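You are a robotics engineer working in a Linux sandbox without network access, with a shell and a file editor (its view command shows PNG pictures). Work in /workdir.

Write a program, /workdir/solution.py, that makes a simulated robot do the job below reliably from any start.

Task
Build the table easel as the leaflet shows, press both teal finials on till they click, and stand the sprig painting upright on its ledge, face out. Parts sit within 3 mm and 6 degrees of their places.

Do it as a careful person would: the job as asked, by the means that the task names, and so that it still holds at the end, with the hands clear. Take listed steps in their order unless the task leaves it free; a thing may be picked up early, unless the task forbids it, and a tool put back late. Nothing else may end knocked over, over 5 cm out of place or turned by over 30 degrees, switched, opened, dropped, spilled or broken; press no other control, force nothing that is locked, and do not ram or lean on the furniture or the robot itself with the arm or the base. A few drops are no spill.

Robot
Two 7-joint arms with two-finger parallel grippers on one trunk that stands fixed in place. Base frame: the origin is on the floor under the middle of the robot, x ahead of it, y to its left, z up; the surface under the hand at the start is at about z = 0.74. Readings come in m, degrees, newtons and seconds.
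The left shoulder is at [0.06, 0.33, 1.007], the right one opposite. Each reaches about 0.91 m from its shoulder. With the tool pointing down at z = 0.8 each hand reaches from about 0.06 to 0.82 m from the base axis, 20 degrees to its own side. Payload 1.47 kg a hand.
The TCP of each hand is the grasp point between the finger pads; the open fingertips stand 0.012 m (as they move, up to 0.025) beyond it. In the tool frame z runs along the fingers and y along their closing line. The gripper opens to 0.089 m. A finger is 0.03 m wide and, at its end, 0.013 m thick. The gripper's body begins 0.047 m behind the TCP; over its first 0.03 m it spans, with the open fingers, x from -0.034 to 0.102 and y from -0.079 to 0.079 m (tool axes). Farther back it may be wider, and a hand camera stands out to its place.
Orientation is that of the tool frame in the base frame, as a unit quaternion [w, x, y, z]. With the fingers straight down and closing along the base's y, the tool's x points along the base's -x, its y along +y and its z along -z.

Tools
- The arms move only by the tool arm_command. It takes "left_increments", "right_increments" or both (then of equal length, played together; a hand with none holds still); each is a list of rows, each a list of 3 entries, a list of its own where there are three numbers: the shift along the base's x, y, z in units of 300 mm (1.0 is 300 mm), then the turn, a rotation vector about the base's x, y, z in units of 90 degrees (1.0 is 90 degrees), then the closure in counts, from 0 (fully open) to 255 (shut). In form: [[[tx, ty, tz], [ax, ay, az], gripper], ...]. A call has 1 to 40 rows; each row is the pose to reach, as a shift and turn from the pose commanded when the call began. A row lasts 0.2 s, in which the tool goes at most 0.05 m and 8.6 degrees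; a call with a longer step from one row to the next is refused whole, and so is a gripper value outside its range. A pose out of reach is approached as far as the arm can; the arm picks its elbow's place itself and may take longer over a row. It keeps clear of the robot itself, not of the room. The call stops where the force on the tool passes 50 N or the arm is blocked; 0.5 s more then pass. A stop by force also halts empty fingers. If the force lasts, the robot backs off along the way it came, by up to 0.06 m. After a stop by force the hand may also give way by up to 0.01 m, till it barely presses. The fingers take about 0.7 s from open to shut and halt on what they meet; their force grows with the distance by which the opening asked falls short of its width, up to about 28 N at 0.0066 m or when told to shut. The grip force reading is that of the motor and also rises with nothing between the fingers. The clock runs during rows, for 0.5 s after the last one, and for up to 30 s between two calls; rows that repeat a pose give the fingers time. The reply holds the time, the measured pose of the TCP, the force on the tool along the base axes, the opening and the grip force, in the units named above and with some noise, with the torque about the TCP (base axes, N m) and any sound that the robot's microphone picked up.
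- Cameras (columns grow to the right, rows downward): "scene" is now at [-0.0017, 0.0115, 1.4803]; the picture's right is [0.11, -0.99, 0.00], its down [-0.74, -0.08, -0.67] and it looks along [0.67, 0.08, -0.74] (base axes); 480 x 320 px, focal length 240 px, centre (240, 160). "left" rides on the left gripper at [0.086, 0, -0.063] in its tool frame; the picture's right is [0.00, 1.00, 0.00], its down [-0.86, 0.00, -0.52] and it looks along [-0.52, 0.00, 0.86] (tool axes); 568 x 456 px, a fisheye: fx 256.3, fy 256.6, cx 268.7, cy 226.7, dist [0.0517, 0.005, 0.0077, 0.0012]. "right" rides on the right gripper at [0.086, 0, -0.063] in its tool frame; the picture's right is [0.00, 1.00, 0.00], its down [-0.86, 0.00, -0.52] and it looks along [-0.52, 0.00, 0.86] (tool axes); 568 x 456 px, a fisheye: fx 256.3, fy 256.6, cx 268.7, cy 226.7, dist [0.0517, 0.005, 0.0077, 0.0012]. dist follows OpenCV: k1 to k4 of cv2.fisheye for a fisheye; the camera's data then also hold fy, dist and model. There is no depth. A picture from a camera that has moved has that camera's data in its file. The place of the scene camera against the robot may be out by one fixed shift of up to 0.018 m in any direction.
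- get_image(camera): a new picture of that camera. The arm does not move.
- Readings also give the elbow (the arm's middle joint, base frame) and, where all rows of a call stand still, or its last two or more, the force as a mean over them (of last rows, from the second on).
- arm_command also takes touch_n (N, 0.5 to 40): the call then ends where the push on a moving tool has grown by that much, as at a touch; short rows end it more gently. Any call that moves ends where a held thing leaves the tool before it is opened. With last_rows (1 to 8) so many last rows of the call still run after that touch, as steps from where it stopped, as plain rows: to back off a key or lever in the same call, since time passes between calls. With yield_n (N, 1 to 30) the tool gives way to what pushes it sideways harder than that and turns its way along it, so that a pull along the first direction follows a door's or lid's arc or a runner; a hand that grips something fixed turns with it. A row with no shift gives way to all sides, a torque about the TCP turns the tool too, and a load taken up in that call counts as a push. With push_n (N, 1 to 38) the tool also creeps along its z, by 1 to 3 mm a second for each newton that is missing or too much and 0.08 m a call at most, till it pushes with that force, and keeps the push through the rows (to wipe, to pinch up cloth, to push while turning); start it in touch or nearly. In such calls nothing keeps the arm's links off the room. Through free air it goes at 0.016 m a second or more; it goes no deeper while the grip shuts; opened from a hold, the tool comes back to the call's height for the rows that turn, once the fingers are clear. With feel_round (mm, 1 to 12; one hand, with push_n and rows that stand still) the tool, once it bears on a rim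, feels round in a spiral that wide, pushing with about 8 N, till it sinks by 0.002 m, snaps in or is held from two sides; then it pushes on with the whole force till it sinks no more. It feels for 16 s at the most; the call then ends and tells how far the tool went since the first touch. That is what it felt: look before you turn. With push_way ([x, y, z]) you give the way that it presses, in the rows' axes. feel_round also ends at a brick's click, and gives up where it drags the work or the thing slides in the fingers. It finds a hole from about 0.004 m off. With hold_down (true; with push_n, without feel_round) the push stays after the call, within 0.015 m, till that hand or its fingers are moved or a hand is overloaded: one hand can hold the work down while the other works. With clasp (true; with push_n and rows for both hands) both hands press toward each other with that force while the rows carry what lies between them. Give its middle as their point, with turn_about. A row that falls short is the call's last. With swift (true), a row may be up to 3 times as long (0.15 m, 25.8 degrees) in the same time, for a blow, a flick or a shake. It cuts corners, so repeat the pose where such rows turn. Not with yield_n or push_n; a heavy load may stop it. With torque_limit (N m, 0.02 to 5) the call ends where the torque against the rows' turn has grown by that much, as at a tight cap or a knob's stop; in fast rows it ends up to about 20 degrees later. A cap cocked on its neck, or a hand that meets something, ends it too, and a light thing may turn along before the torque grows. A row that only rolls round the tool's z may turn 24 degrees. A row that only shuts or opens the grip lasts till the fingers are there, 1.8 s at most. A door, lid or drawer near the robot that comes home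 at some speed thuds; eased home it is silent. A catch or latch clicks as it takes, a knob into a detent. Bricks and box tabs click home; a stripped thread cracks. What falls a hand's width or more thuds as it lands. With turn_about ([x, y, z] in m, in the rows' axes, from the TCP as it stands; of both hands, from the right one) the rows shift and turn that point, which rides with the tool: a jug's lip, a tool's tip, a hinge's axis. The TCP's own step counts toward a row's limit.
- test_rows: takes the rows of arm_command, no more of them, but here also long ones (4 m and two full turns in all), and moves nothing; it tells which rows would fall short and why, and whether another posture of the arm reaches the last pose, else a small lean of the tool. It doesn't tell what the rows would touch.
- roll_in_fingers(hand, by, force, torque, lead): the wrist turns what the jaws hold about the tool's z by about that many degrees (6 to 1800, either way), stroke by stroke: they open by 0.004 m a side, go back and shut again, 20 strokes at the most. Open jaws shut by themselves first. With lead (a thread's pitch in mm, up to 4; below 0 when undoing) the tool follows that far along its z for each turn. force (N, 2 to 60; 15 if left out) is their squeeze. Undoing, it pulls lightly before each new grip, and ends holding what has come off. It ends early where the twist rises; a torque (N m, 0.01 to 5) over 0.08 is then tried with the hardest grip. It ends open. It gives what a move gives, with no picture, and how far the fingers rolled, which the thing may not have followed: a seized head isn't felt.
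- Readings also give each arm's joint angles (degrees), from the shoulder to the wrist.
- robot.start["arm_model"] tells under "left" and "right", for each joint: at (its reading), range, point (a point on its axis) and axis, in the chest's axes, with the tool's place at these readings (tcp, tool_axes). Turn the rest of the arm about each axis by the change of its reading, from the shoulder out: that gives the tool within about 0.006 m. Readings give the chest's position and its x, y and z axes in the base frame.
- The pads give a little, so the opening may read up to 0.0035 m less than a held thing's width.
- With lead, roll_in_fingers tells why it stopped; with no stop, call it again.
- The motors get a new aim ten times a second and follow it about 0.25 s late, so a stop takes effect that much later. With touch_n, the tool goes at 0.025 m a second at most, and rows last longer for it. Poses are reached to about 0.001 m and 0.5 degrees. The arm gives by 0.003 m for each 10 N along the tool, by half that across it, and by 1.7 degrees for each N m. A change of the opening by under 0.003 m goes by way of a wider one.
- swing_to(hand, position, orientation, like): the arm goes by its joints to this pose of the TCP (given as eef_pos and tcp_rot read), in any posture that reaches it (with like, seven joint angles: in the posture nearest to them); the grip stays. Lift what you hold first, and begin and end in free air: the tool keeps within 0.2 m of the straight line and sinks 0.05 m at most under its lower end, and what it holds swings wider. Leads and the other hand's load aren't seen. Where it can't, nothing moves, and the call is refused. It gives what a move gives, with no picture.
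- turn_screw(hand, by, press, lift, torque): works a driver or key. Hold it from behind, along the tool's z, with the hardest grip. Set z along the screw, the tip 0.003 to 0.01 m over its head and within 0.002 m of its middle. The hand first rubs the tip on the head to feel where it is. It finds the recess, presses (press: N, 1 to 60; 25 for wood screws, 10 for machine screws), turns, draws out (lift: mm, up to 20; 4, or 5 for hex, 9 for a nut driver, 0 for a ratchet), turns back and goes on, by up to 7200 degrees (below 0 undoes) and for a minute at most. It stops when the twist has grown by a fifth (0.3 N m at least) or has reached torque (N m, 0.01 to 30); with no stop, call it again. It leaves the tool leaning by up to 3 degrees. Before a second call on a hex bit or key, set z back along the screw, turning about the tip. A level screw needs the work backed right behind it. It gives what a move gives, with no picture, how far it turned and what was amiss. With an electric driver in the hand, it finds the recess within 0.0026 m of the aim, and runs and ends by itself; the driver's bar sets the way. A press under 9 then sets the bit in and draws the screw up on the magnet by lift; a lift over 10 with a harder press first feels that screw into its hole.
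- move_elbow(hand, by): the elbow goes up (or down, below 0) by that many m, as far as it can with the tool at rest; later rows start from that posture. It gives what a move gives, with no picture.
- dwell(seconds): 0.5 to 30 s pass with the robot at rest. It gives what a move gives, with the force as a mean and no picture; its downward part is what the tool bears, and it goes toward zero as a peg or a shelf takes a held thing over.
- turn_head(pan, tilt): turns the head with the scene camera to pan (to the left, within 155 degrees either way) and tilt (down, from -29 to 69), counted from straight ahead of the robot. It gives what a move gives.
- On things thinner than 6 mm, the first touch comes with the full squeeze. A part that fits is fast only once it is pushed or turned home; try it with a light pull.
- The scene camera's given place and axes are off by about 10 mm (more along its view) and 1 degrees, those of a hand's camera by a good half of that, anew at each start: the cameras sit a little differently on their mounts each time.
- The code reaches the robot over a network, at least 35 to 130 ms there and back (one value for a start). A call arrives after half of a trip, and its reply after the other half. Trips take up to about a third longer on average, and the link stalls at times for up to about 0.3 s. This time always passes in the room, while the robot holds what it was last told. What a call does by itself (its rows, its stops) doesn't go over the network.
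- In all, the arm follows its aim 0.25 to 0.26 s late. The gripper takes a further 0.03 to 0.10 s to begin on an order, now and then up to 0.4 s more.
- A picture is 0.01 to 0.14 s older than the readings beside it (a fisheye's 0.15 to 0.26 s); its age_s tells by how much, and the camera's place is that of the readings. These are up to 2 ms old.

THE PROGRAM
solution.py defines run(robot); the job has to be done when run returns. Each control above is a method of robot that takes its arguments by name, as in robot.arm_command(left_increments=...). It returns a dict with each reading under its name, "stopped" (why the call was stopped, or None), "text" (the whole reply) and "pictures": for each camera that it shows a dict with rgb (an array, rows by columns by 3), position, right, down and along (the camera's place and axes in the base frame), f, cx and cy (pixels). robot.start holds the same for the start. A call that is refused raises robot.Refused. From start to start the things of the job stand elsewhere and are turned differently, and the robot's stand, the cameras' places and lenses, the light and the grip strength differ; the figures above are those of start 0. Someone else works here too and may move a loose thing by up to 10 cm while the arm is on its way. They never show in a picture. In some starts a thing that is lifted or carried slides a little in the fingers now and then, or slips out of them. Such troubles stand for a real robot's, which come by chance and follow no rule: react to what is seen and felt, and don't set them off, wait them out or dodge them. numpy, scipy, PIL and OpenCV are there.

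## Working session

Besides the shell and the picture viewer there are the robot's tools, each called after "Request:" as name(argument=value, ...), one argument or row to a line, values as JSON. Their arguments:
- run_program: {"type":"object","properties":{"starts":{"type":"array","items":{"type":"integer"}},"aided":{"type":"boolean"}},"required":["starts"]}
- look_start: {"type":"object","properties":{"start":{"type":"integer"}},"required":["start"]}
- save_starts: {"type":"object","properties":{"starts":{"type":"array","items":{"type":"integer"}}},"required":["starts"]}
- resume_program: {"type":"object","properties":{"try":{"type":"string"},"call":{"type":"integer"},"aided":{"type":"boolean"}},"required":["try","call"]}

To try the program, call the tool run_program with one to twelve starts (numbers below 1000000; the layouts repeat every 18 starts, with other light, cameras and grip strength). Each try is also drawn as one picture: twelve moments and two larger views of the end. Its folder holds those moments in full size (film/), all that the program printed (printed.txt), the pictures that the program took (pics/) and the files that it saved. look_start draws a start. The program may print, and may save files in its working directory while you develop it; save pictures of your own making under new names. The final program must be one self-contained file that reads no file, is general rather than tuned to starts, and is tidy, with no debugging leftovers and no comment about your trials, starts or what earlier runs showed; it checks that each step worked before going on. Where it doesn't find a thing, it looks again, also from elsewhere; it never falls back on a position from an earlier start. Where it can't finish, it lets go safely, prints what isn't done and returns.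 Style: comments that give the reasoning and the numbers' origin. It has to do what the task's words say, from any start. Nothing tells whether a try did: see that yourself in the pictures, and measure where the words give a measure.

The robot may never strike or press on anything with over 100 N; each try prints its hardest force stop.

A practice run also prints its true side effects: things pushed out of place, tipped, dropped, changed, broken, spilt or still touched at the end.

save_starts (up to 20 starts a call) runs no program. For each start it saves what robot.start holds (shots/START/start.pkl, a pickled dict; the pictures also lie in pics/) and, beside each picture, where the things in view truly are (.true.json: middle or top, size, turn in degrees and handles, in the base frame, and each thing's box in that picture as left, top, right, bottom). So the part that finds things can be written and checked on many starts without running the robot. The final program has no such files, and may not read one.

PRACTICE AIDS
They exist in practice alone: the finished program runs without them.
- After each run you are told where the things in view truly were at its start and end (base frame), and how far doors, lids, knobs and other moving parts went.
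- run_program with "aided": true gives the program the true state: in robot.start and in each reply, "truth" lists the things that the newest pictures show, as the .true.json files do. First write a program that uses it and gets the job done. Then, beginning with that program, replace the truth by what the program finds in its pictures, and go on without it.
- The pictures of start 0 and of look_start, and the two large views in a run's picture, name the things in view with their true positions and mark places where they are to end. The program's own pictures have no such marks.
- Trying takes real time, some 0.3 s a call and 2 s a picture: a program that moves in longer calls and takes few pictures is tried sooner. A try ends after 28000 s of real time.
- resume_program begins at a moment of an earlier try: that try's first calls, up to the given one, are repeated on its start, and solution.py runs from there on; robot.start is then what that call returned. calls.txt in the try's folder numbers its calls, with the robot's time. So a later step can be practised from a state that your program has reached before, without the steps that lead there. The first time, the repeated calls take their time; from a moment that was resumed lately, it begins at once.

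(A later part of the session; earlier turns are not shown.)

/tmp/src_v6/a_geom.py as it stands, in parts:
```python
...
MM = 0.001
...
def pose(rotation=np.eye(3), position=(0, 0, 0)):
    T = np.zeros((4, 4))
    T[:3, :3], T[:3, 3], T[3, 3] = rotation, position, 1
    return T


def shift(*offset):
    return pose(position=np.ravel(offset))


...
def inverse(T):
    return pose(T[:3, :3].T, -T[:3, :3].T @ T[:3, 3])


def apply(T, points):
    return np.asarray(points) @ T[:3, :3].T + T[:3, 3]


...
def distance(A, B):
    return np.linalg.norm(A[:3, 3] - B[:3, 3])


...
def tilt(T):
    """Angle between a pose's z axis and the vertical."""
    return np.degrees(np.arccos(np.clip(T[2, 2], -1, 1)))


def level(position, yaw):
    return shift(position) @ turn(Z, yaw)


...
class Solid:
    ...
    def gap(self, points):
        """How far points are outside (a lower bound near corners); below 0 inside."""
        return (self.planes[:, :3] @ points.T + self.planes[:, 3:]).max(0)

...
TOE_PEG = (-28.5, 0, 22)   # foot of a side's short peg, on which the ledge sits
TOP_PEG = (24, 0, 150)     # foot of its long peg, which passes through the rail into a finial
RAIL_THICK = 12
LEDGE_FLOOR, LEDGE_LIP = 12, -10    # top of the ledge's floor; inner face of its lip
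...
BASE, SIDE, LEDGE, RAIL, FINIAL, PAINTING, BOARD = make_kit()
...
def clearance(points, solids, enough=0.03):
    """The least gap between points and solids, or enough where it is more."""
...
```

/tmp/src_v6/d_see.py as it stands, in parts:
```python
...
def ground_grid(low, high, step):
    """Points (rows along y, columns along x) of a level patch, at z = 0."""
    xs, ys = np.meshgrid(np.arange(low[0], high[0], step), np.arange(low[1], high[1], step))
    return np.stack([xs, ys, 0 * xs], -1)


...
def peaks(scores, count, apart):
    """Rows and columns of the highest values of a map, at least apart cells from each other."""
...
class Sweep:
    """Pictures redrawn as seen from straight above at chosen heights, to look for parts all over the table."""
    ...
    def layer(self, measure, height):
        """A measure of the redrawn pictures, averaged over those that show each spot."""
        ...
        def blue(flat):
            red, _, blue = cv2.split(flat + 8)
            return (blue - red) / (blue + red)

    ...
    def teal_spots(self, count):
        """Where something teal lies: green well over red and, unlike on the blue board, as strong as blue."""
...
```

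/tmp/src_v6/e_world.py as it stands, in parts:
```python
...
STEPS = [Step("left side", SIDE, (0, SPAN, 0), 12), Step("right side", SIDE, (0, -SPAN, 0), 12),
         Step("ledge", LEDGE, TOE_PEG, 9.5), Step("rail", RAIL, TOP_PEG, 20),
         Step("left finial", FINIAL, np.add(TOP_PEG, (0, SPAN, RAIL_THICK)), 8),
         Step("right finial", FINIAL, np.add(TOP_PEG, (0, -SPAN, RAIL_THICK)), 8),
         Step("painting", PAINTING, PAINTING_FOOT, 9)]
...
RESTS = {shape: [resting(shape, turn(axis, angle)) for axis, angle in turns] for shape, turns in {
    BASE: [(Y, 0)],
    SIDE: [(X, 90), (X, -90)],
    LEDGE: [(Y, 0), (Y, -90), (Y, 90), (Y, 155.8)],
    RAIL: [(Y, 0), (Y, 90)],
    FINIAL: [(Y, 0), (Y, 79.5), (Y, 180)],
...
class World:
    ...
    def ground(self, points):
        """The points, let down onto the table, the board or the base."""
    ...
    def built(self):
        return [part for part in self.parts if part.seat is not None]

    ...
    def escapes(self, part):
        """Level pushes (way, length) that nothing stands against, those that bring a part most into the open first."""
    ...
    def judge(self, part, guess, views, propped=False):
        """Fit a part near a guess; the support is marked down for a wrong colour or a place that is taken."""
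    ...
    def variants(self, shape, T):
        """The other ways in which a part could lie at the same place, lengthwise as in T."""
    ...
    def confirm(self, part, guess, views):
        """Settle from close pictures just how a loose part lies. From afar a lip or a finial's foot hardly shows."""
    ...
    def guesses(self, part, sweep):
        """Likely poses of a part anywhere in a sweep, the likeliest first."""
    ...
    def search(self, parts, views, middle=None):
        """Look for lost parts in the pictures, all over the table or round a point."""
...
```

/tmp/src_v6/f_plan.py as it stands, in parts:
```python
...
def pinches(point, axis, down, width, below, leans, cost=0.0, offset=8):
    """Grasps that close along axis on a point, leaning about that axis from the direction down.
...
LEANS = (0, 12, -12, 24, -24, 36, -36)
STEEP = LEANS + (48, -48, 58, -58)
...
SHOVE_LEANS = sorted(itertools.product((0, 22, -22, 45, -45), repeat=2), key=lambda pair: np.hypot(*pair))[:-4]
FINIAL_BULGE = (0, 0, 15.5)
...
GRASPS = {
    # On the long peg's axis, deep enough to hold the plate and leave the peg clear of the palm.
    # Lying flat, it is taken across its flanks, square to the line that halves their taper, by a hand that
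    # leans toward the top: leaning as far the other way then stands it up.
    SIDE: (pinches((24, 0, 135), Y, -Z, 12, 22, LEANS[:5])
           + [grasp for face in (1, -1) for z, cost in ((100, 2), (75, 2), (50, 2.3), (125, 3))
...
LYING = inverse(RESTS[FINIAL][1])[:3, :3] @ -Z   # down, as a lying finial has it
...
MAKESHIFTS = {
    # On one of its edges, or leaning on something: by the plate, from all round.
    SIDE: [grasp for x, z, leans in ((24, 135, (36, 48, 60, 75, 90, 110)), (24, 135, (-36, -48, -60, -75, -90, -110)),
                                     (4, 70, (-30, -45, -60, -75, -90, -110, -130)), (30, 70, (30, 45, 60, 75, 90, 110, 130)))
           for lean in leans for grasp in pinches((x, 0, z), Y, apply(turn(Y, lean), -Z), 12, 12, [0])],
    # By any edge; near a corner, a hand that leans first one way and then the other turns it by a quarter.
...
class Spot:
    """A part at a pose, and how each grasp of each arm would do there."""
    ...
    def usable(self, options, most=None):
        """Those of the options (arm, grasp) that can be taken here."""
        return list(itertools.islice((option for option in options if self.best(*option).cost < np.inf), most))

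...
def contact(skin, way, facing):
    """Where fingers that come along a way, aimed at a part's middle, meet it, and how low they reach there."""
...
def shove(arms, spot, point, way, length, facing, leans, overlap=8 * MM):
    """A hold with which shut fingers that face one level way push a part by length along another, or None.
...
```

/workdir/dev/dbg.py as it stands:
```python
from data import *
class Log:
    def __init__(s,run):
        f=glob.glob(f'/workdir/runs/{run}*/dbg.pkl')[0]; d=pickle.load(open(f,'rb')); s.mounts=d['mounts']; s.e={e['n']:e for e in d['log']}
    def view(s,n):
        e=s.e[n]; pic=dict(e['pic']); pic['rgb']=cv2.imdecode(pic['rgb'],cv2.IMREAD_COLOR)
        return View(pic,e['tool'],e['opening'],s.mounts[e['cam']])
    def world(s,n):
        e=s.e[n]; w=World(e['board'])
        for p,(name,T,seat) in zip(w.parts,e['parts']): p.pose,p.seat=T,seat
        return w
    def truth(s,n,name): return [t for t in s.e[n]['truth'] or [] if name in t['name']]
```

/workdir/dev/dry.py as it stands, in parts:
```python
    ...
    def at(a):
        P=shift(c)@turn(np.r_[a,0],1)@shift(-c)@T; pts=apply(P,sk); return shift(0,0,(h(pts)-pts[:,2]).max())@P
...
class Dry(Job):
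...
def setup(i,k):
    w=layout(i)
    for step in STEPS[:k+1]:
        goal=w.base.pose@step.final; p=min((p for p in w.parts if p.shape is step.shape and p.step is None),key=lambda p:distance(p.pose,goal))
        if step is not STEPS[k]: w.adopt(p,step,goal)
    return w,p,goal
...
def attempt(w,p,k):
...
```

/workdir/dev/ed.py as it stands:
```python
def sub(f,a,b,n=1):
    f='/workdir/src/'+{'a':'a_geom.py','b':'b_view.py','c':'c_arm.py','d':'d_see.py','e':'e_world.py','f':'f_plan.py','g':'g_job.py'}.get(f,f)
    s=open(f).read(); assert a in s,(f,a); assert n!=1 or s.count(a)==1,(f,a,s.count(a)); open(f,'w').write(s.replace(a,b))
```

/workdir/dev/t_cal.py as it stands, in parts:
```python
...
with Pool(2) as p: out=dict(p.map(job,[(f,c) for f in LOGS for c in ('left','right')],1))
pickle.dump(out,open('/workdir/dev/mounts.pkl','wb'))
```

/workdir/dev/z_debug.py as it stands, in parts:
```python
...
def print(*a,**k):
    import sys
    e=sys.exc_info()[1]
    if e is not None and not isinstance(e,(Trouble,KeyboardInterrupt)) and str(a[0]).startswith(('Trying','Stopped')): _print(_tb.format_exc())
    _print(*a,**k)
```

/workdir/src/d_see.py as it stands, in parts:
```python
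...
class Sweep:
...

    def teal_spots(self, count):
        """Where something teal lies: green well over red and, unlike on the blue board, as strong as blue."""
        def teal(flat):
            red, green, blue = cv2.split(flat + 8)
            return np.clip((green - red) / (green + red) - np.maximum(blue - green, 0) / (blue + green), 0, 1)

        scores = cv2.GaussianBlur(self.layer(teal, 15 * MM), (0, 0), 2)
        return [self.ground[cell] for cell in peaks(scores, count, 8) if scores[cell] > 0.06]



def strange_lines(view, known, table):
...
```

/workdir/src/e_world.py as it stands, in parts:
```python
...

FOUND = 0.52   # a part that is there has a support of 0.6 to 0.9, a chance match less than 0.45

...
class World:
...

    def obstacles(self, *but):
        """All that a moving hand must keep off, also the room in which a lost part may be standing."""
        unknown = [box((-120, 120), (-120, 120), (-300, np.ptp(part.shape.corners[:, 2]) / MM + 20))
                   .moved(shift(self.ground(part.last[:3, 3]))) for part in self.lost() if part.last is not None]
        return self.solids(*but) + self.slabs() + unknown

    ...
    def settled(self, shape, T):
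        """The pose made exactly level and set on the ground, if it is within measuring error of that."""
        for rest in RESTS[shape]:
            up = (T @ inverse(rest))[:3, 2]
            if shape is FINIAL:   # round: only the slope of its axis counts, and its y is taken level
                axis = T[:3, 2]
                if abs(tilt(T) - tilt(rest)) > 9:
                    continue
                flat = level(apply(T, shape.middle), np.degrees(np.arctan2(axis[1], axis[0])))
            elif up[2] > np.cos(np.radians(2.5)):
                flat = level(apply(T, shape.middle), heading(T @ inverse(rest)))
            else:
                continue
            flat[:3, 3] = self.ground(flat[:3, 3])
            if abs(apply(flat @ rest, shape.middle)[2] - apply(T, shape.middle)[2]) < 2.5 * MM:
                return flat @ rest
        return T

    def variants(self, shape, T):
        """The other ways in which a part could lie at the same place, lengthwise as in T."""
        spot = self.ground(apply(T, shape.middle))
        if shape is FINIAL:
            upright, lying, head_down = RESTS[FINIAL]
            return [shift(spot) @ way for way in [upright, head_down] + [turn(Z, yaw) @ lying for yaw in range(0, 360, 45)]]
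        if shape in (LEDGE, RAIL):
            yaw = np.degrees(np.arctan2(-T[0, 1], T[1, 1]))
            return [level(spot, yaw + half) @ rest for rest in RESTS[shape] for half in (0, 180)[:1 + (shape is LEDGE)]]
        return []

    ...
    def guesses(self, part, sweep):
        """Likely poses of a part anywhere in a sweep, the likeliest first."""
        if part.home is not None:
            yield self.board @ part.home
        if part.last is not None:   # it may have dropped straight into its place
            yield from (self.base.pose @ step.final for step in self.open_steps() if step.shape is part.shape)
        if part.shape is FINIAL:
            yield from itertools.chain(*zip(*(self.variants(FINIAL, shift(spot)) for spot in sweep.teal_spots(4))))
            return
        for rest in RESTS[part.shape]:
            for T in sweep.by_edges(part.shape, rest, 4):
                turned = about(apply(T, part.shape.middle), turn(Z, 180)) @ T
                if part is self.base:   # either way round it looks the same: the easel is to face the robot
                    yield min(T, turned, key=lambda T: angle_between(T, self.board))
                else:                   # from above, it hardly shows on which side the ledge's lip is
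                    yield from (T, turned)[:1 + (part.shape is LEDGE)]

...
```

```bash
cd /workdir; cat dev/dry.py; cat dev/data.py; cat dev/z_debug.py
```

```text
"""planner coverage without the simulator"""
from data import *
import json, lib_sol as S, collections
SH={'easel side':SIDE,'easel ledge':LEDGE,'easel top rail':RAIL,'sprig painting':PAINTING,'teal finial':FINIAL,'easel base':BASE}
def layout(i):
    th={}
    for f in glob.glob(f'/workdir/shots/{i}/pics/*.true.json'):
        for t in json.load(open(f))['things']: th[t['name'],tuple(t['centre'])]=t
    th=list(th.values()); p=[t for t in th if 'painting' in t['name']][0]['centre']
    w=World(shift(p[0]-0.075,p[1]+0.28,0.746)); w.base.pose=w.board@w.base.home; free=w.parts[1:]
    for t in sorted(th,key=lambda t:-t['centre'][1]):
        if t['name'] in SH and 'base' not in t['name']:
            q=[p for p in free if p.shape is SH[t['name']]][0]; free.remove(q); q.pose=level(t['centre'],t['yaw']+90)@shift(-q.shape.middle); q.sure=True
    return w
def heightmap(w,part):
    solids=w.solids(part)
    def h(P):
        z=w.ground(P)[:,2]; z[apply(inverse(w.table),P)[:,0]<-0.21]=0
        for s in solids:
            m=((P[:,:2]>s.low[:2])&(P[:,:2]<s.high[:2])).all(1)
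            if m.any():
                n=s.planes; num=-(P[m,:2]@n[:,:2].T+n[:,3]); up=n[:,2]>1e-6; dn=n[:,2]<-1e-6; fl=~up&~dn
                top=(num[:,up]/n[up,2]).min(1); bot=(num[:,dn]/n[dn,2]).max(1); ok=(top>=bot)&(num[:,fl]>=0).all(1)
                zz=z[m]; zz[ok]=np.maximum(zz[ok],top[ok]); z[m]=zz
        return z
    return h
def drop(w,part,T):
    """settle from pose T: lowest middle over small tilts"""
    h=heightmap(w,part); sk=np.vstack([s.skin(3*MM) for s in part.shape.solids]); com=sk.mean(0); c=apply(T,com)
    def at(a):
        P=shift(c)@turn(np.r_[a,0],1)@shift(-c)@T; pts=apply(P,sk); return shift(0,0,(h(pts)-pts[:,2]).max())@P
    a=np.zeros(2); best=apply(at(a),com)[2]
    for step in (4,2,1,.4):
        for _ in range(10):
            o=[(apply(at(a+step*np.array([np.cos(k),np.sin(k)])),com)[2],k) for k in np.arange(12)*np.pi/6]; z,k=min(o)
            if z>best-1e-5: break
            best=z; a=a+step*np.array([np.cos(k),np.sin(k)])
    P=at(a); return P if np.linalg.norm(a)<30 and apply(P,com)[2]<0.746+0.05 else None
class R:
    class Refused(Exception): pass
class Dry(Job):
    def __init__(s,w):
        r=R(); r.start=pickle.load(open('/workdir/shots/0/start.pkl','rb')); Job.__init__(s,r); s.world=w; s.log=[]
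        for a in s.arms:
            a.aim=a.rest; a.travel=(lambda *p,a=a,**k:setattr(a,'aim',p[-1])); a.grip=(lambda o,a=a:s.readings.__setitem__(a.name+'_width',o)); a.look=lambda:None; a.twist=lambda:0
    def park(s,arm): arm.aim=arm.rest
    def straighten(s,arm): pass
    def grasp(s,part,hold):
        s.go(hold.arm,hold.outside); hold.arm.aim=hold.tool; s.log+=[f'-scoop{angle_between(hold.part_pose,part.pose):.0f}{hold.arm.name[0]}']*(len(hold.lead_in)>1); hold.arm.grip(hold.grasp.width)
        s.world.put(part,None); s.load=Load(part,hold); part.held=True; s.log.append(f'pick{180-tilt(hold.tool):.0f}')
    def pick(s,part,hold): s.grasp(part,hold); hold.arm.aim=shift(0,0,LIFT)@hold.arm.aim
    def lower(s,give,entry,on_base):
        s.go(give.arm,shift(0,0,entry+HOVER)@give.tool); give.arm.aim=give.tool; s.log.append(f'put{180-tilt(give.tool):.0f}'); return give
    def release(s,o,back):
        s.load.part.held=False; s.load=None; s.busy.grip(o); s.busy.aim=s.busy.aim@shift(0,0,-back)
    def press(s,step): pass
    def tip_back(s): pass
    def audit(s): pass
    def find(s,part):
        if part.pose is None: part.pose=s.true
        part.sure=True
World.follow=lambda *a:True; World.review=lambda *a,**k:True
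def setup(i,k):
    w=layout(i)
    for step in STEPS[:k+1]:
        goal=w.base.pose@step.final; p=min((p for p in w.parts if p.shape is step.shape and p.step is None),key=lambda p:distance(p.pose,goal))
        if step is not STEPS[k]: w.adopt(p,step,goal)
    return w,p,goal
def case(i,k,seed):
    rng=np.random.default_rng([i,k,seed]); w,p,goal=setup(i,k)
    for _ in range(200):
        a,b=apply(p.pose,p.shape.middle),apply(goal,p.shape.middle); c=a+(b-a)*rng.random()+rng.normal(size=3)*(0.06 if p.shape is not LEDGE else 0.035)
        if apply(inverse(w.board),c)[0]<-0.17 or apply(inverse(w.board),c)[0]>0.15: continue
        rests=RESTS[p.shape] if p.shape is not PAINTING else [resting(PAINTING,turn(Y,a)) for a in (90,-90)]
        if p.shape is SIDE: rests=rests+[resting(SIDE,turn(Y,a)) for a in (94.2,-111)]
        T=drop(w,p,level(c,rng.random()*360 if p.shape is not PAINTING else rng.normal()*15)@rests[rng.integers(len(rests))])
        if T is not None and not(p.shape is FINIAL and w.settled(FINIAL,T) is T): p.pose=w.settled(p.shape,T); p.sure=True; return w,p
def plot(w,size=1.0,extra=()):
    im=np.full((int(460*size),int(900*size),3),255,np.uint8)
    def px(P): q=apply(inverse(w.board),P); return np.c_[450-q[:,1]*1000,230-q[:,0]*1000]*size
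    for sol,col in [(w.slabs()[1],(200,220,255))]+[(s,(150,150,150)) for s in BOARD.at(w.board)[:-1]]+[(s,(180,120,60) if p.seat is not None or p is w.base else (220,40,40)) for p in w.parts if p.pose is not None for s in p.shape.at(p.pose)]+[(s,(0,160,0)) for s in extra]:
        hull=cv2.convexHull(px(sol.corners).astype(np.int32)); cv2.fillPoly(im,[hull],col); cv2.polylines(im,[hull],True,(0,0,0))
    return im
def attempt(w,p,k):
    j=Dry(w)
    def push(hold,way,length):
        j.go(hold.arm,hold.tool@shift(0,0,-hold.back)); j.log.append(f'push{length*1000:.0f}')
        T=drop(w,p,shift(way*length)@p.pose)
        if T is None: raise Trouble('ends high')
        j.true=w.settled(p.shape,T)
    j.push=push
    def set_down(give):
        Job.set_down(j,give)
        if p.pose is None and p.shape is PAINTING: j.true=give.part_pose
        elif p.pose is None:
            T=give.part_pose; n={(LEDGE,3):1,(FINIAL,2):1}.get((p.shape,j.was),0); c=w.ground(apply(T,p.shape.middle)); j.log.append('ttip')
            j.true=min((level(c,yaw)@RESTS[p.shape][n] for yaw in range(0,360,5)),key=lambda P:misfit(p.shape,P,T)[1])
    j.set_down=set_down
    try:
        for _ in range(16):
            if p.pose is None: j.find(p)
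            j.was=rest_number(p.shape,p.pose)
            with contextlib.suppress(Cramped): j.do(STEPS[k])
            if STEPS[k] not in w.open_steps(): return 'ok',j.log
        return 'loop',j.log
    except Trouble as t: return str(t),j.log
if __name__=='__main__':
    ks=[int(c) for c in sys.argv[1]]; seeds=range(int(sys.argv[2])); ims=[]
    for k in ks:
        C=collections.Counter(); t0=time.time()
        for i in range(18):
            for seed in seeds:
                c=case(i,k,seed)
                if c is None: continue
                w,p=c; im=plot(w,0.4); T=p.pose; t1=time.time(); r,log=attempt(w,p,k); C[r if r!='ok' else 'ok '+''.join(x[1] for x in log if x[:3]!='put')]+=1
                if r!='ok' or time.time()-t1>60:
                    print(' ',k,i,seed,r,log,(apply(T,p.shape.middle)*1000).round(),f'tilt {tilt(T):.0f} {time.time()-t1:.0f}s',flush=True); cv2.putText(im,f'{k} {i} {seed} t{tilt(T):.0f}',(2,14),0,0.5,(0,0,0)); ims.append(im)
        print(STEPS[k].name,dict(C),f'{time.time()-t0:.0f}s',flush=True)
    if ims: sheet('/tmp/dry%s.png'%sys.argv[1],ims[:24])
import sys,pickle,glob,time,os
sys.path.insert(0,'/workdir')
import numpy as np
np.set_printoptions(precision=2,suppress=True,linewidth=170)
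src=''.join(open(f).read() for f in sorted(glob.glob('/workdir/src/*.py')))
open(f'/tmp/lib_sol{os.getpid()}','w').write(src); os.replace(f'/tmp/lib_sol{os.getpid()}','/tmp/lib_sol.py'); sys.path.insert(0,'/tmp')
from lib_sol import *
LOGS=sorted(glob.glob('/workdir/runs/01[56]*/log.pkl'))
def views(f,cam,tag=None,mount=None):
    return [View(e['pic'],e['tool'],e['opening'] or FULL_OPENING,mount) for e in pickle.load(open(f,'rb')) if e['cam']==cam and tag in (None,e['tag'])]
def truth(f):
    out={}
    for e in pickle.load(open(f,'rb')):
        for t in e['truth'] or []:
            out[(t['name'],round(t['centre'][0],2),round(t['centre'][1],2))]=t
    return list(out.values())
def true_poses(f):
    out=[]
    for t in truth(f):
        c=np.array(t['centre']); n=t['name']
        sh={'easel side':SIDE,'easel ledge':LEDGE,'easel top rail':RAIL,'sprig painting':PAINTING,'teal finial':FINIAL,'easel base':BASE}.get(n)
        if n=='blue project board': out.append((BOARD,shift(c[0],c[1],0.746)))
        if sh: out.append((sh,level(c,t['yaw']+90)@shift(-sh.middle)))
    return out
def draw(view,items,scale=3,box=None,gamma=0.75):
    im=(255*(np.clip(view.rgb,0,255)/255)**gamma).astype(np.uint8)
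    im=cv2.resize(im,None,fx=scale,fy=scale,interpolation=cv2.INTER_CUBIC); allp=[]
    for sh,T in items:
        for v,p,t in visible_edges(sh,T,[view],[s for o,P in items if P is not T for s in o.at(P)]):
            uv=(view.project(apply(T,p))+0.5)*scale-0.5; allp.append(uv)
            for u in uv: cv2.circle(im,tuple(int(x) for x in np.rint(u*16)),12,(0,255,0),-1,cv2.LINE_AA,4)
    if box=='auto' and allp:
        a=allp[0]; l=np.maximum(a.min(0)-15*scale,0).astype(int); h=(a.max(0)+15*scale).astype(int); im=im[l[1]:h[1],l[0]:h[0]]
    elif box is not None and box!='auto': im=im[box[1]*scale:box[3]*scale,box[0]*scale:box[2]*scale]
    return im
def sheet(f,ims,width=1500):
    rows=[[]]
    for im in ims:
        if sum(i.shape[1]+4 for i in rows[-1])+im.shape[1]>width and rows[-1]: rows.append([])
        rows[-1].append(im)
    R=[]
    for r in rows:
        h=max(i.shape[0] for i in r); R.append(np.hstack([np.pad(i,((0,h-i.shape[0]+4),(0,4),(0,0))) for i in r]))
    w=max(r.shape[1] for r in R)
    cv2.imwrite(f,np.vstack([np.pad(r,((0,0),(0,w-r.shape[1]),(0,0))) for r in R])[:,:,::-1])


# ======== dev only
import time as _t, pickle as _pk, traceback as _tb
np.set_printoptions(precision=1,suppress=True,linewidth=200)
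_SH={'easel side':SIDE,'easel ledge':LEDGE,'easel top rail':RAIL,'sprig painting':PAINTING,'teal finial':FINIAL,'easel base':BASE}
_D=dict(t0=_t.time(),truth=None,n=0,log=[],job=None,calls=0)
def _p(*a): print(f"[{_t.time()-_D['t0']:.0f}s c{_D['calls']} p{_D['n']}]",*a,flush=True)
def _err(shape,T):
    c=[t for t in _D['truth'] or [] if _SH.get(t['name']) is shape]
    if not c: return ''
    m=apply(T,shape.middle); t=min(c,key=lambda t:np.linalg.norm(m-t['centre']))
    return f"err {(m-t['centre'])*1000} yaw {(heading(T)-t['yaw']-90+90)%180-90:.1f}"
_look=Arm.look
def look(self):
    v=_look(self); _D['truth']=self.readings.get('truth'); _D['n']+=1; v.n=_D['n']
    pic=dict(self.readings['pictures'][self.name]); pic['rgb']=cv2.imencode('.png',np.asarray(pic['rgb'],np.uint8))[1]
    w=_D['job'].world; l=_D['job'].load
    _D['log'].append(dict(n=v.n,cam=self.name,pic=pic,tool=v.tool,opening=v.opening,truth=_D['truth'],board=w.board,parts=[(p.name,p.pose,p.seat) for p in w.parts],load=l and (l.part.name,l.pose)))
    return v
Arm.look=look
def _wrap(cls,name,before=None,after=None):
    f=getattr(cls,name) if cls else globals()[name]
    def g(*a,**k):
        if before: before(*a,**k)
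        r=f(*a,**k)
        if after: after(r,*a,**k)
        return r
    setattr(cls,name,g) if cls else globals().__setitem__(name,g)
_track=track
def track(shape,guess,views,others,near,far,frame=None):
    r=_track(shape,guess,views,others,near,far,frame)
    d=apply(r.pose,shape.middle)-apply(guess,shape.middle); rot=rotation_between(guess,r.pose)
    if frame is not None: d=d@frame[:3,:3]; rot=rot@frame[:3,:3]
    _p(f"    track {shape.name}{' in hand' if frame is not None else ''} s={r.support:.2f} n={r.count} d={d*1000} r={rot}",_err(shape,r.pose)); return r
_wrap(None,'calibrate',after=lambda r,*a:_p('calibrated',round(r[1],2)))
_wrap(World,'search',after=lambda r,w,parts,*a:_p('  search',*[f"\n      {p.name} "+('LOST' if p.pose is None else f"{p.pose[:3,3]*1000} tilt {tilt(p.pose):.0f} {_err(p.shape,p.pose)}") for p in parts]))
_J=[]
_wrap(World,'judge',after=lambda r,w,p,*a,**k:_J.append(f"{r.support:.2f}"))
_wrap(World,'confirm',before=lambda *a:_J.clear(),after=lambda r,w,p,*a:_p('  confirm',p.name,r,' '.join(_J),*([f'tilt {tilt(p.pose):.0f} head {heading(p.pose):.0f}',_err(p.shape,p.pose)] if r else [])))
_wrap(Job,'do',before=lambda j,s:_p('STEP',s.name))
_wrap(Job,'grasp',before=lambda j,p,h:_p(f"  pick {p.name} {h.arm.name} at {h.tool[:3,3]*1000} lean {180-tilt(h.tool):.0f} roll {np.degrees(h.arm.chain.roll(h.tool)):.0f} grasp {h.grasp.pose[:3,3]*1000} open {h.opening*1000:.0f} cost {h.cost:.1f}"),
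      after=lambda r,j,p,h:_p(f"  gripped w={h.arm.opening*1000:.1f} dq={np.degrees(h.arm.joints-h.arm.chain.natural(h.arm.tool,False)).round() if h.arm.chain.natural(h.arm.tool,False) is not None else None}"))
for _n in ('recover','let_go','audit','set_down','regrasp','tip_back','press','release','find','dislodge','push','centre'): _wrap(Job,_n,before=lambda j,*a,_n=_n,**k:_p('  '+_n))
def _felt(r,a,target,force,**k):
    l=_D['job'].load
    if r or force!=6: _p(f"    feel {force}N -> {r} short by {(a.tool[:3,3]-target[:3,3])*1000} F={a.reading('ft_force')} {a.heard}")
_wrap(Arm,'feel',after=_felt)
def _note(reply,a,*args,**k):
    if reply.get('stopped') and 'as much as was asked' not in reply['stopped']: _p('    STOPPED',reply['stopped'],a.tool[:3,3]*1000)
    for line in reply['text'].splitlines():
        if line.startswith('heard'): _p('    '+line)
    f=a.reading('ft_force')
    if np.linalg.norm(f)>12: _p('    FORCE',f)
_wrap(Arm,'call',after=_note)
_wrap(Job,'__init__',after=lambda r,j,*a:_D.update(job=j))
class _R:
    def __init__(s,r): s._r=r
    def __getattr__(s,n):
        f=getattr(s._r,n)
        if n in('start','Refused'): return f
        def g(*a,**k):
            _D['calls']+=1
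            if _t.time()-_D['t0']>_D.get('cap',1500): raise KeyboardInterrupt('dev time cap')
            return f(*a,**k)
        return g
def _restore(job,run,n):
    import glob
    d=_pk.load(open(glob.glob(f'/workdir/runs/{run}*/dbg.pkl')[0],'rb')); e=[e for e in d['log'] if e['n']==n][0]
    for a in job.arms: a.mount=d['mounts'][a.name]
    w=job.world=World(e['board'])
    for p,(name,T,seat) in zip(w.parts,e['parts']):
        p.pose,p.seat,p.sure=T,seat,p.home is not None
        if seat is not None: p.step=min((s for s in STEPS if s.shape is p.shape),key=lambda s:distance(s.final,seat))
def _peek(tag,name='painting'):
    j=_D['job']; r=j.robot.get_image(camera=j.busy.name)
    _p('   PEEK',tag,[(t['centre'],t['yaw'],t.get('tilt')) for t in r['truth'] if name in t['name']],'tool',j.busy.tool[:3,3]*1000,'aim',j.busy.aim[:3,3]*1000,f'w {j.busy.opening*1000:.1f}')
def _truths():
    return '; '.join(f"{t['name'][-6:]} {np.round(np.array(t['centre'])*1000)} y{t['yaw']:.0f} t{t['tilt']}" for t in _D['truth'] or [] if t['name'] in _SH)
_wrap(Job,'audit',after=lambda r,j:_p('   truth:',_truths()))
# ---- injected drops
_rng=np.random.default_rng()
_D['drops']={}
_go=Job.go
def go(self,arm,goal):
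    l=self.load
    if l and _D['drops'].get(l.part.name,0)>_rng.random() and not hasattr(l.part,'dropped'):
        l.part.dropped=True
        rows=along([arm.aim,*self.way_to(arm,goal)],0.03,7.5)[-36:]
        k=_D.get('row') or int(_rng.integers(1,len(rows)+1)); rows=(rows+rows[-1:]*3)[:k+3]; wide=int(255*(1-(l.width+0.006)/FULL_OPENING))
        _p(f'INJECT drop of {l.part.name} at row {k}/{len(rows)}',apply(rows[k-1]@l.pose,l.part.shape.middle)*1000)
        inc=[[((T[:3,3]-arm.aim[:3,3])/0.3).tolist(),(rotation_between(arm.aim,T)/90).tolist(),255 if i<k else wide] for i,T in enumerate(rows)]
        rep=arm.call('arm_command',**{arm.name+'_increments':inc}); arm.aim=arm.tool if rep['stopped'] else rows[-1]; arm.play([arm.aim]*3)
        raise Trouble('injected drop')
    _go(self,arm,goal)
Job.go=go
_run=run
def run(robot):
    import io,sys,contextlib as cl
    real=sys.stdout; f=open('log.txt','w')
    class Tee:
        def write(s,x):
            f.write(x); f.flush()
            if any(k in x for k in ('Trying','Stopped:','Not done','is built','INJECT','Error','end, clock')): real.write(x[-110:].strip()+'\n')
        def flush(s): pass
    with cl.redirect_stdout(Tee()):
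        try: _run(_R(robot))
        except BaseException: print(_tb.format_exc())
        _p('end, clock',_D['job'].readings['clock'])
    f.close()
    _pk.dump(dict(log=_D['log'],mounts={a.name:a.mount for a in _D['job'].arms}),open('dbg.pkl','wb'))
_wrap(Job,'push',before=lambda j,h,way,length:_p(f"    push {h.arm.name} way {way} len {length*1000:.0f} at {h.tool[:3,3]*1000} z {h.tool[:3,2]} y {h.tool[:3,1]}"))
_print=print
def print(*a,**k):
    import sys
    e=sys.exc_info()[1]
    if e is not None and not isinstance(e,(Trouble,KeyboardInterrupt)) and str(a[0]).startswith(('Trying','Stopped')): _print(_tb.format_exc())
    _print(*a,**k)
```

```bash
cd /workdir; cat > /tmp/e1.py <<'EOF'
import sys; sys.path.insert(0,'/workdir/dev')
from ed import sub
sub('e','''    def obstacles(self, *but):''','''    def perch(self, point):
        """A point, let down onto the ground or, if one is within 6 mm of being under it, a block or a built part."""
        solids = BOARD.at(self.board) + [solid for part in self.built() if part.pose is not None
                                         for solid in part.shape.at(part.pose)]
        tops = [solid.high[2] for solid in solids
                if solid.high[2] < point[2] and solid.gap(np.array([[*point[:2], solid.high[2]]]))[0] < 6 * MM]
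        return np.r_[point[:2], max([self.ground(point)[2], *tops])]

    def obstacles(self, *but):''')
sub('e','''            flat[:3, 3] = self.ground(flat[:3, 3])
            if abs(apply(flat @ rest, shape.middle)[2] - apply(T, shape.middle)[2]) < 2.5 * MM:
                return flat @ rest
''','''            for flat[:3, 3] in (self.ground(flat[:3, 3]), self.perch(flat[:3, 3])):
                if abs(apply(flat @ rest, shape.middle)[2] - apply(T, shape.middle)[2]) < 2.5 * MM:
                    return flat @ rest
''')
sub('e','''        spot = self.ground(apply(T, shape.middle))
        if shape is FINIAL:
''','''        spot = (self.perch if shape is FINIAL else self.ground)(apply(T, shape.middle))
        if shape is FINIAL:
''')
sub('e','''            yield from itertools.chain(*zip(*(self.variants(FINIAL, shift(spot)) for spot in sweep.teal_spots(4))))
''','''            spots = [spot for spot in sweep.teal_spots(PERCHES) if spot[2] - self.perch(spot)[2] < 0.022][:4]
            yield from itertools.chain(*zip(*(self.variants(FINIAL, shift(spot - FINIAL.middle)) for spot in spots)))
''')
sub('e','''FOUND = 0.52''','''# How high over the board or the base a finial may come to lie: on them, on a block, on the ledge, on the rail.
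PERCHES = np.array([0, 16, TOE_PEG[2] + LEDGE_FLOOR, TOP_PEG[2] + RAIL_THICK]) * MM

FOUND = 0.52''')
sub('d','''    def teal_spots(self, count):
        """Where something teal lies: green well over red and, unlike on the blue board, as strong as blue."""''','''    def teal_spots(self, floors):
        """Where something teal lies at one of some heights, the clearest first.

        It has green well over red and, unlike the blue board, as strong as blue.
        """''')
sub('d','''        scores = cv2.GaussianBlur(self.layer(teal, 15 * MM), (0, 0), 2)
        return [self.ground[cell] for cell in peaks(scores, count, 8) if scores[cell] > 0.06]


''','''        spots = []
        for height in floors + 15 * MM:   # a finial is widest there
            scores = cv2.GaussianBlur(self.layer(teal, height), (0, 0), 2)
            spots += [(scores[cell], self.ground[cell] + height * Z) for cell in peaks(scores, 6, 8)]
        return [spot for score, spot in sorted(spots, key=lambda pair: -pair[0]) if score > 0.06]

''')
EOF
python3 /tmp/e1.py; cat > /tmp/t1.py <<'EOF'
import sys; sys.path.insert(0,'/workdir/dev')
from dbg import *
from dry import *
L=Log('042_start47')
for ns,mid in (([65,66,67],(0.417,0.058,0.9)),(range(70,84),None),([68,69],(0.424,0.0825,0.77))):
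    w=L.world(ns[0]); 
    for p in w.parts:
        if p.seat is not None: p.step=min((s for s in STEPS if s.shape is p.shape),key=lambda s:distance(s.final,p.seat))
    p=[p for p in w.parts if p.shape is FINIAL and p.seat is None][0]; p.pose=None; p.last=shift(0.417,0.058,0.95)
    vs=[L.view(n) for n in ns]; t=time.time()
    w.search([p],vs,None if mid is None else np.array(mid)); print(p.pose is not None and (p.pose[:3,3]*1000,tilt(p.pose)),time.time()-t)
    if p.pose is not None:
        print(w.confirm(p,p.pose,vs[:2]),p.pose[:3,3]*1000,tilt(p.pose))
        keep=w,p
w,p=keep
print(attempt(w,p,5))
EOF
python3 /tmp/t1.py
```

```text
(array([424.01,  82.66, 763.62]), np.float64(0.0)) 1.6724867820739746
True [423.9   82.72 763.62] 1.2074182697257333e-06
(array([410.95,  74.33, 798.05]), np.float64(0.0)) 4.962261915206909
True [411.42  73.42 798.05] 0.0
(array([411.25,  74.41, 798.05]), np.float64(0.0)) 1.117185115814209
True [411.19  74.41 798.05] 0.0
('the finial cannot be taken where it lies', [])
```

```bash
cd /workdir; cat > /tmp/t2.py <<'EOF'
import sys; sys.path.insert(0,'/workdir/dev')
from dbg import *
from dry import *
L=Log('042_start47')
ns=[65,66,67]; mid=np.array((0.417,0.058,0.9))
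w=L.world(ns[0]); 
p=[p for p in w.parts if p.shape is FINIAL and p.seat is None][0]; p.pose=None; p.last=shift(0.417,0.058,0.95)
vs=[L.view(n) for n in ns]; print([v.eye for v in vs])
sw=Sweep(vs,w.ground(ground_grid(mid[:2]-0.2,mid[:2]+0.2,Sweep.STEP)))
for s in sw.teal_spots(PERCHES): print(s*1000,(s[2]-w.perch(s)[2])*1000)
for T in list(w.guesses(p,sw))[:12]:
    f=w.judge(p,T,vs); print(T[:3,3]*1000,f.pose[:3,3]*1000,round(f.support,2),f.count)
EOF
python3 /tmp/t2.py
```

```text
[array([0.46, 0.18, 1.02]), array([0.34, 0.02, 1.05]), array([ 0.56, -0.02,  1.05])]
[457.   143.   940.62] 6.972070934390007
[430.    77.   778.62] 15.000000000000014
[424.    74.   794.62] 31.00000000000003
[412.    74.   812.62] 14.568048657461974
[445.    92.   812.62] 49.00000000000004
[448.    86.   794.62] 31.00000000000003
[454.    80.   778.62] 15.000000000000014
[469.    86.   812.62] 49.00000000000004
[469.    74.   794.62] 31.00000000000003
[472.    62.   778.62] 15.000000000000014
[427.    53.   778.62] 14.962732554088198
[436.    68.   812.62] 26.84825817527581
[445.    62.   794.62] 8.848258175275792
[451.    50.   778.62] 14.962732554088198
[460.    62.   812.62] 26.84825817527581
[ 226.   -142.    916.44] 176.99999999999994
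[466.    50.   794.62] 8.848258175275792
[456.76 141.68 925.59] [456.76 141.68 925.59] 0 0
[456.93  57.68 925.38] [459.79  57.29 925.08] -0.77 182
[457.   143.   933.65] [457.59 145.94 932.85] -0.38 82
[430.    77.   763.62] [424.01  82.66 763.6 ] 0.75 30
[412.    74.   798.05] [410.96  74.85 797.82] 0.81 93
[454.    80.   763.62] [444.18  80.85 763.41] -1.14 30
[457.   143.   956.65] [456.68 147.89 956.99] -0.36 69
[430.    77.   786.62] [423.87  81.25 786.95] -0.41 40
[412.    74.   821.05] [414.15  76.39 821.88] 0.52 96
[454.    80.   786.62] [457.73  68.93 786.87] 0 0
[445.69 143.   942.5 ] [445.93 138.41 941.46] -0.15 105
[418.69  77.   772.47] [427.25  80.79 772.68] 0.18 38
```

```bash
cd /workdir; cat > /tmp/e1.py <<'EOF'
import sys; sys.path.insert(0,'/workdir/dev')
from ed import sub
sub('e','''                if fits[-1].support > FOUND + 0.08:
''','''                if fits[-1].support > FOUND + 0.08 and fits[-1].count > 60:   # one picture alone tells no height
''')
sub('g','''            for _ in range(2):
                known = part.last''','''            for _ in range(3):
                known = part.last''')
EOF
python3 /tmp/e1.py; cat > /tmp/t3.py <<'EOF'
import sys; sys.path.insert(0,'/workdir/dev')
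from dry import *
def scene(i,xyz,rest,yaw,k=5):
    w,p,goal=setup(i,k); p.pose=w.base.pose@level(np.array(xyz)*MM,yaw)@RESTS[FINIAL][rest]; p.sure=True; return w,p
if __name__=='__main__':
  for xyz in [(-21,-24,34),(-26,0,34),(-27,-15,34),(-28,-42.5,34),(-27,-60,34),(-27,60,34),(24,0,162),(24,-22,162),(24,-60,162),(10,0,0),(10,-22,0),(30,-22,0),(45,0,0),(0,-62,0),(-50,0,0),(52,-42,0)]:
    for rest,yaw in ((0,0),(1,0),(1,90),(2,0)):
        w,p=scene(3,xyz,rest,yaw)
        if clearance(apply(p.pose,FINIAL.skin),w.solids(p))<-1.5*MM: continue
        j=Dry(w); sp=Spot(w,p,p.pose); t=time.time()
        u=sp.usable(list(itertools.product(j.arms,GRASPS[FINIAL]+MAKESHIFTS[FINIAL])))
        es=w.escapes(p); skin=apply(p.pose,FINIAL.skin); ok=[]
        for way,length in es[:40]:
            if shove(j.arms,sp,contact(skin,way,way),way,length,way,SHOVE_LEANS): ok.append((round(np.degrees(np.arctan2(way[1],way[0]))),round(length*1000))); break
        print(xyz,rest,yaw,'grasps',len(u),'escapes',len(es),ok,f'{time.time()-t:.0f}s',flush=True)
EOF
timeout 560 python3 /tmp/t3.py
```

```text
(-21, -24, 34) 0 0 grasps 0 escapes 26 [] 42s
(-21, -24, 34) 1 0 grasps 0 escapes 26 [] 22s
(-21, -24, 34) 1 90 grasps 0 escapes 26 [] 27s
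(-21, -24, 34) 2 0 grasps 0 escapes 26 [] 32s
(-26, 0, 34) 0 0 grasps 24 escapes 38 [(-30, 30)] 23s
(-26, 0, 34) 1 0 grasps 6 escapes 20 [(30, 30)] 11s
(-26, 0, 34) 1 90 grasps 2 escapes 34 [(-30, 30)] 16s
(-26, 0, 34) 2 0 grasps 6 escapes 20 [(-30, 30)] 14s
(-27, -15, 34) 0 0 grasps 0 escapes 42 [(60, 30)] 32s
(-27, -15, 34) 1 0 grasps 0 escapes 20 [(0, 30)] 13s
(-27, -15, 34) 1 90 grasps 0 escapes 37 [(-90, 30)] 22s
(-27, -15, 34) 2 0 grasps 0 escapes 42 [(60, 30)] 20s
(-28, -42.5, 34) 0 0 grasps 24 escapes 20 [] 25s
(-28, -42.5, 34) 1 0 grasps 6 escapes 22 [] 24s
(-28, -42.5, 34) 1 90 grasps 0 escapes 20 [] 24s
(-28, -42.5, 34) 2 0 grasps 0 escapes 20 [(90, 50)] 19s
(-27, -60, 34) 0 0 grasps 6 escapes 50 [(-60, 80)] 11s
(-27, -60, 34) 1 0 grasps 0 escapes 40 [] 35s
(-27, -60, 34) 1 90 grasps 8 escapes 50 [(-60, 80)] 8s
(-27, -60, 34) 2 0 grasps 0 escapes 50 [(-60, 80)] 6s
(-27, 60, 34) 0 0 grasps 8 escapes 50 [(60, 80)] 12s
(-27, 60, 34) 1 0 grasps 0 escapes 40 [] 40s
(-27, 60, 34) 1 90 grasps 8 escapes 50 [(60, 80)] 6s
(-27, 60, 34) 2 0 grasps 0 escapes 50 [(60, 80)] 5s
(24, 0, 162) 0 0 grasps 96 escapes 94 [(-30, 120)] 16s
(24, 0, 162) 1 0 grasps 29 escapes 74 [(-30, 120)] 4s
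(24, 0, 162) 1 90 grasps 110 escapes 73 [(-30, 120)] 8s
(24, 0, 162) 2 0 grasps 44 escapes 93 [(-30, 120)] 8s
(24, -22, 162) 0 0 grasps 96 escapes 75 [(-30, 120)] 20s
(24, -22, 162) 1 0 grasps 35 escapes 75 [(-30, 120)] 5s
```

```bash
cd /workdir; cat > /tmp/t4.py <<'EOF'
import sys; sys.path.insert(0,'/workdir/dev'); sys.path.insert(0,'/tmp')
from t3 import *
extra={0:pinches(FINIAL_BULGE, Y, -Z, 23, 4, STEEP[5:], 1),1:pinches(FINIAL_BULGE, Y, LYING, 23, 4, STEEP[5:], 1),2:[]}
for xyz in [(-21,-24,34),(-27,-15,34),(-27,-28,34),(-28,-42.5,34),(-27,-60,34),(0,0,0),(10,-22,0),(30,-22,0),(30,0,0),(45,0,0),(0,-62,0),(-52,0,0),(54,-42,0)]:
    for rest,yaw in ((0,0),(1,0),(1,90)):
        w,p=scene(3,xyz,rest,yaw)
        if clearance(apply(p.pose,FINIAL.skin),w.solids(p))<-1.5*MM: continue
        j=Dry(w); sp=Spot(w,p,p.pose); t=time.time()
        u=sp.usable(list(itertools.product(j.arms,GRASPS[FINIAL]+MAKESHIFTS[FINIAL])),1)
        e=sp.usable(list(itertools.product(j.arms,extra[rest])),1)
        print(xyz,rest,yaw,'grasps',len(u),'extra',len(e),f'{time.time()-t:.0f}s',flush=True)
EOF
timeout 560 python3 /tmp/t4.py
```

```text
(-21, -24, 34) 0 0 grasps 0 extra 1 11s
(-21, -24, 34) 1 0 grasps 0 extra 0 5s
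(-21, -24, 34) 1 90 grasps 0 extra 0 6s
(-27, -15, 34) 0 0 grasps 0 extra 1 11s
(-27, -15, 34) 1 0 grasps 0 extra 1 5s
(-27, -15, 34) 1 90 grasps 0 extra 0 6s
(-27, -28, 34) 0 0 grasps 0 extra 1 11s
(-27, -28, 34) 1 0 grasps 0 extra 1 5s
(-27, -28, 34) 1 90 grasps 0 extra 0 6s
(-28, -42.5, 34) 0 0 grasps 1 extra 1 1s
(-28, -42.5, 34) 1 0 grasps 1 extra 1 0s
(-28, -42.5, 34) 1 90 grasps 0 extra 0 5s
(-27, -60, 34) 0 0 grasps 1 extra 1 2s
(-27, -60, 34) 1 0 grasps 0 extra 1 5s
(-27, -60, 34) 1 90 grasps 1 extra 0 2s
(0, 0, 0) 0 0 grasps 0 extra 0 12s
(0, 0, 0) 1 0 grasps 0 extra 0 4s
(0, 0, 0) 1 90 grasps 0 extra 0 5s
(10, -22, 0) 0 0 grasps 0 extra 0 12s
(10, -22, 0) 1 0 grasps 0 extra 0 4s
(10, -22, 0) 1 90 grasps 0 extra 0 5s
(30, -22, 0) 0 0 grasps 0 extra 0 12s
(30, -22, 0) 1 0 grasps 0 extra 0 4s
(30, -22, 0) 1 90 grasps 0 extra 0 5s
(30, 0, 0) 0 0 grasps 0 extra 0 12s
(30, 0, 0) 1 0 grasps 0 extra 0 3s
(30, 0, 0) 1 90 grasps 0 extra 0 4s
(45, 0, 0) 0 0 grasps 0 extra 0 11s
(45, 0, 0) 1 0 grasps 0 extra 0 4s
(45, 0, 0) 1 90 grasps 0 extra 0 4s
(0, -62, 0) 0 0 grasps 0 extra 0 12s
(0, -62, 0) 1 0 grasps 0 extra 0 5s
(0, -62, 0) 1 90 grasps 0 extra 0 5s
(-52, 0, 0) 0 0 grasps 0 extra 0 13s
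(-52, 0, 0) 1 0 grasps 0 extra 0 5s
(-52, 0, 0) 1 90 grasps 0 extra 0 5s
```

```bash
cd /workdir; cat > /tmp/e1.py <<'EOF'
import sys; sys.path.insert(0,'/workdir/dev')
from ed import sub
sub('f','''    FINIAL: (pinches(FINIAL_BULGE, Y, LYING, 23, 9, LEANS) + pinches(FINIAL_BULGE, Y, LYING, 23, 4, LEANS[:5], 1)
''','''    FINIAL: (pinches(FINIAL_BULGE, Y, LYING, 23, 9, LEANS) + pinches(FINIAL_BULGE, Y, LYING, 23, 4, STEEP, 1)
             + pinches(FINIAL_BULGE, Y, -Z, 23, 4, STEEP[3:], 1)   # shallow enough to clear the ledge's lip
''')
EOF
python3 /tmp/e1.py; cat > /tmp/t5.py <<'EOF'
import sys; sys.path.insert(0,'/workdir/dev'); sys.path.insert(0,'/tmp')
from t3 import *
cases=eval(sys.argv[1])
for xyz,rest,yaw in cases:
        w,p=scene(3,xyz,rest,yaw)
        if clearance(apply(p.pose,FINIAL.skin),w.solids(p))<-1.5*MM: continue
        t=time.time(); r=attempt(w,p,5)
        print(xyz,rest,yaw,r,p.pose is not None and (apply(inverse(w.base.pose)@p.pose,FINIAL.middle)*1000).round(),f'{time.time()-t:.0f}s',flush=True)
EOF
(timeout 560 python3 /tmp/t5.py "[((-21,-24,34),0,0),((0,0,0),0,0),((30,0,0),1,0),((45,0,0),1,90),((30,-22,0),1,0)]" > /tmp/o1 2>&1 &  timeout 560 python3 /tmp/t5.py "[((0,-62,0),0,0),((0,-62,0),1,0),((-52,0,0),1,90),((-28,-42.5,34),1,90),((-27,-15,34),1,90),((-27,-15,34),1,0)]" > /tmp/o2 2>&1; wait); cat /tmp/o1 /tmp/o2
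```

```text
(-21, -24, 34) 0 0 ('ok', ['pick22', 'put22', 'pick0', 'put0']) [ 24. -42. 174.] 33s
(0, 0, 0) 0 0 ('the finial cannot be taken where it lies', []) [ 0.  0. 12.] 36s
(30, 0, 0) 1 0 ('the finial cannot be taken where it lies', []) [30.  0. 11.] 21s
(45, 0, 0) 1 90 ('the finial cannot be taken where it lies', []) [45.  0. 11.] 21s
(30, -22, 0) 1 0 ('the finial cannot be taken where it lies', []) [ 30. -22.  11.] 21s
(0, -62, 0) 0 0 ('the finial cannot be taken where it lies', []) [  0. -62.  12.] 39s
(0, -62, 0) 1 0 ('the finial cannot be taken where it lies', []) [  0. -62.  11.] 20s
(-52, 0, 0) 1 90 ('the finial cannot be taken where it lies', []) [-52.   0.  11.] 28s
(-28, -42.5, 34) 1 90 ('the finial cannot be taken where it lies', []) [-28. -43.  45.] 26s
(-27, -15, 34) 1 90 ('ends high', ['push30']) [-27. -15.  45.] 28s
(-27, -15, 34) 1 0 ('ok', ['pick58', 'put58', 'pick25', 'put54', 'pick0', 'put0']) [ 24. -42. 174.] 17s
```

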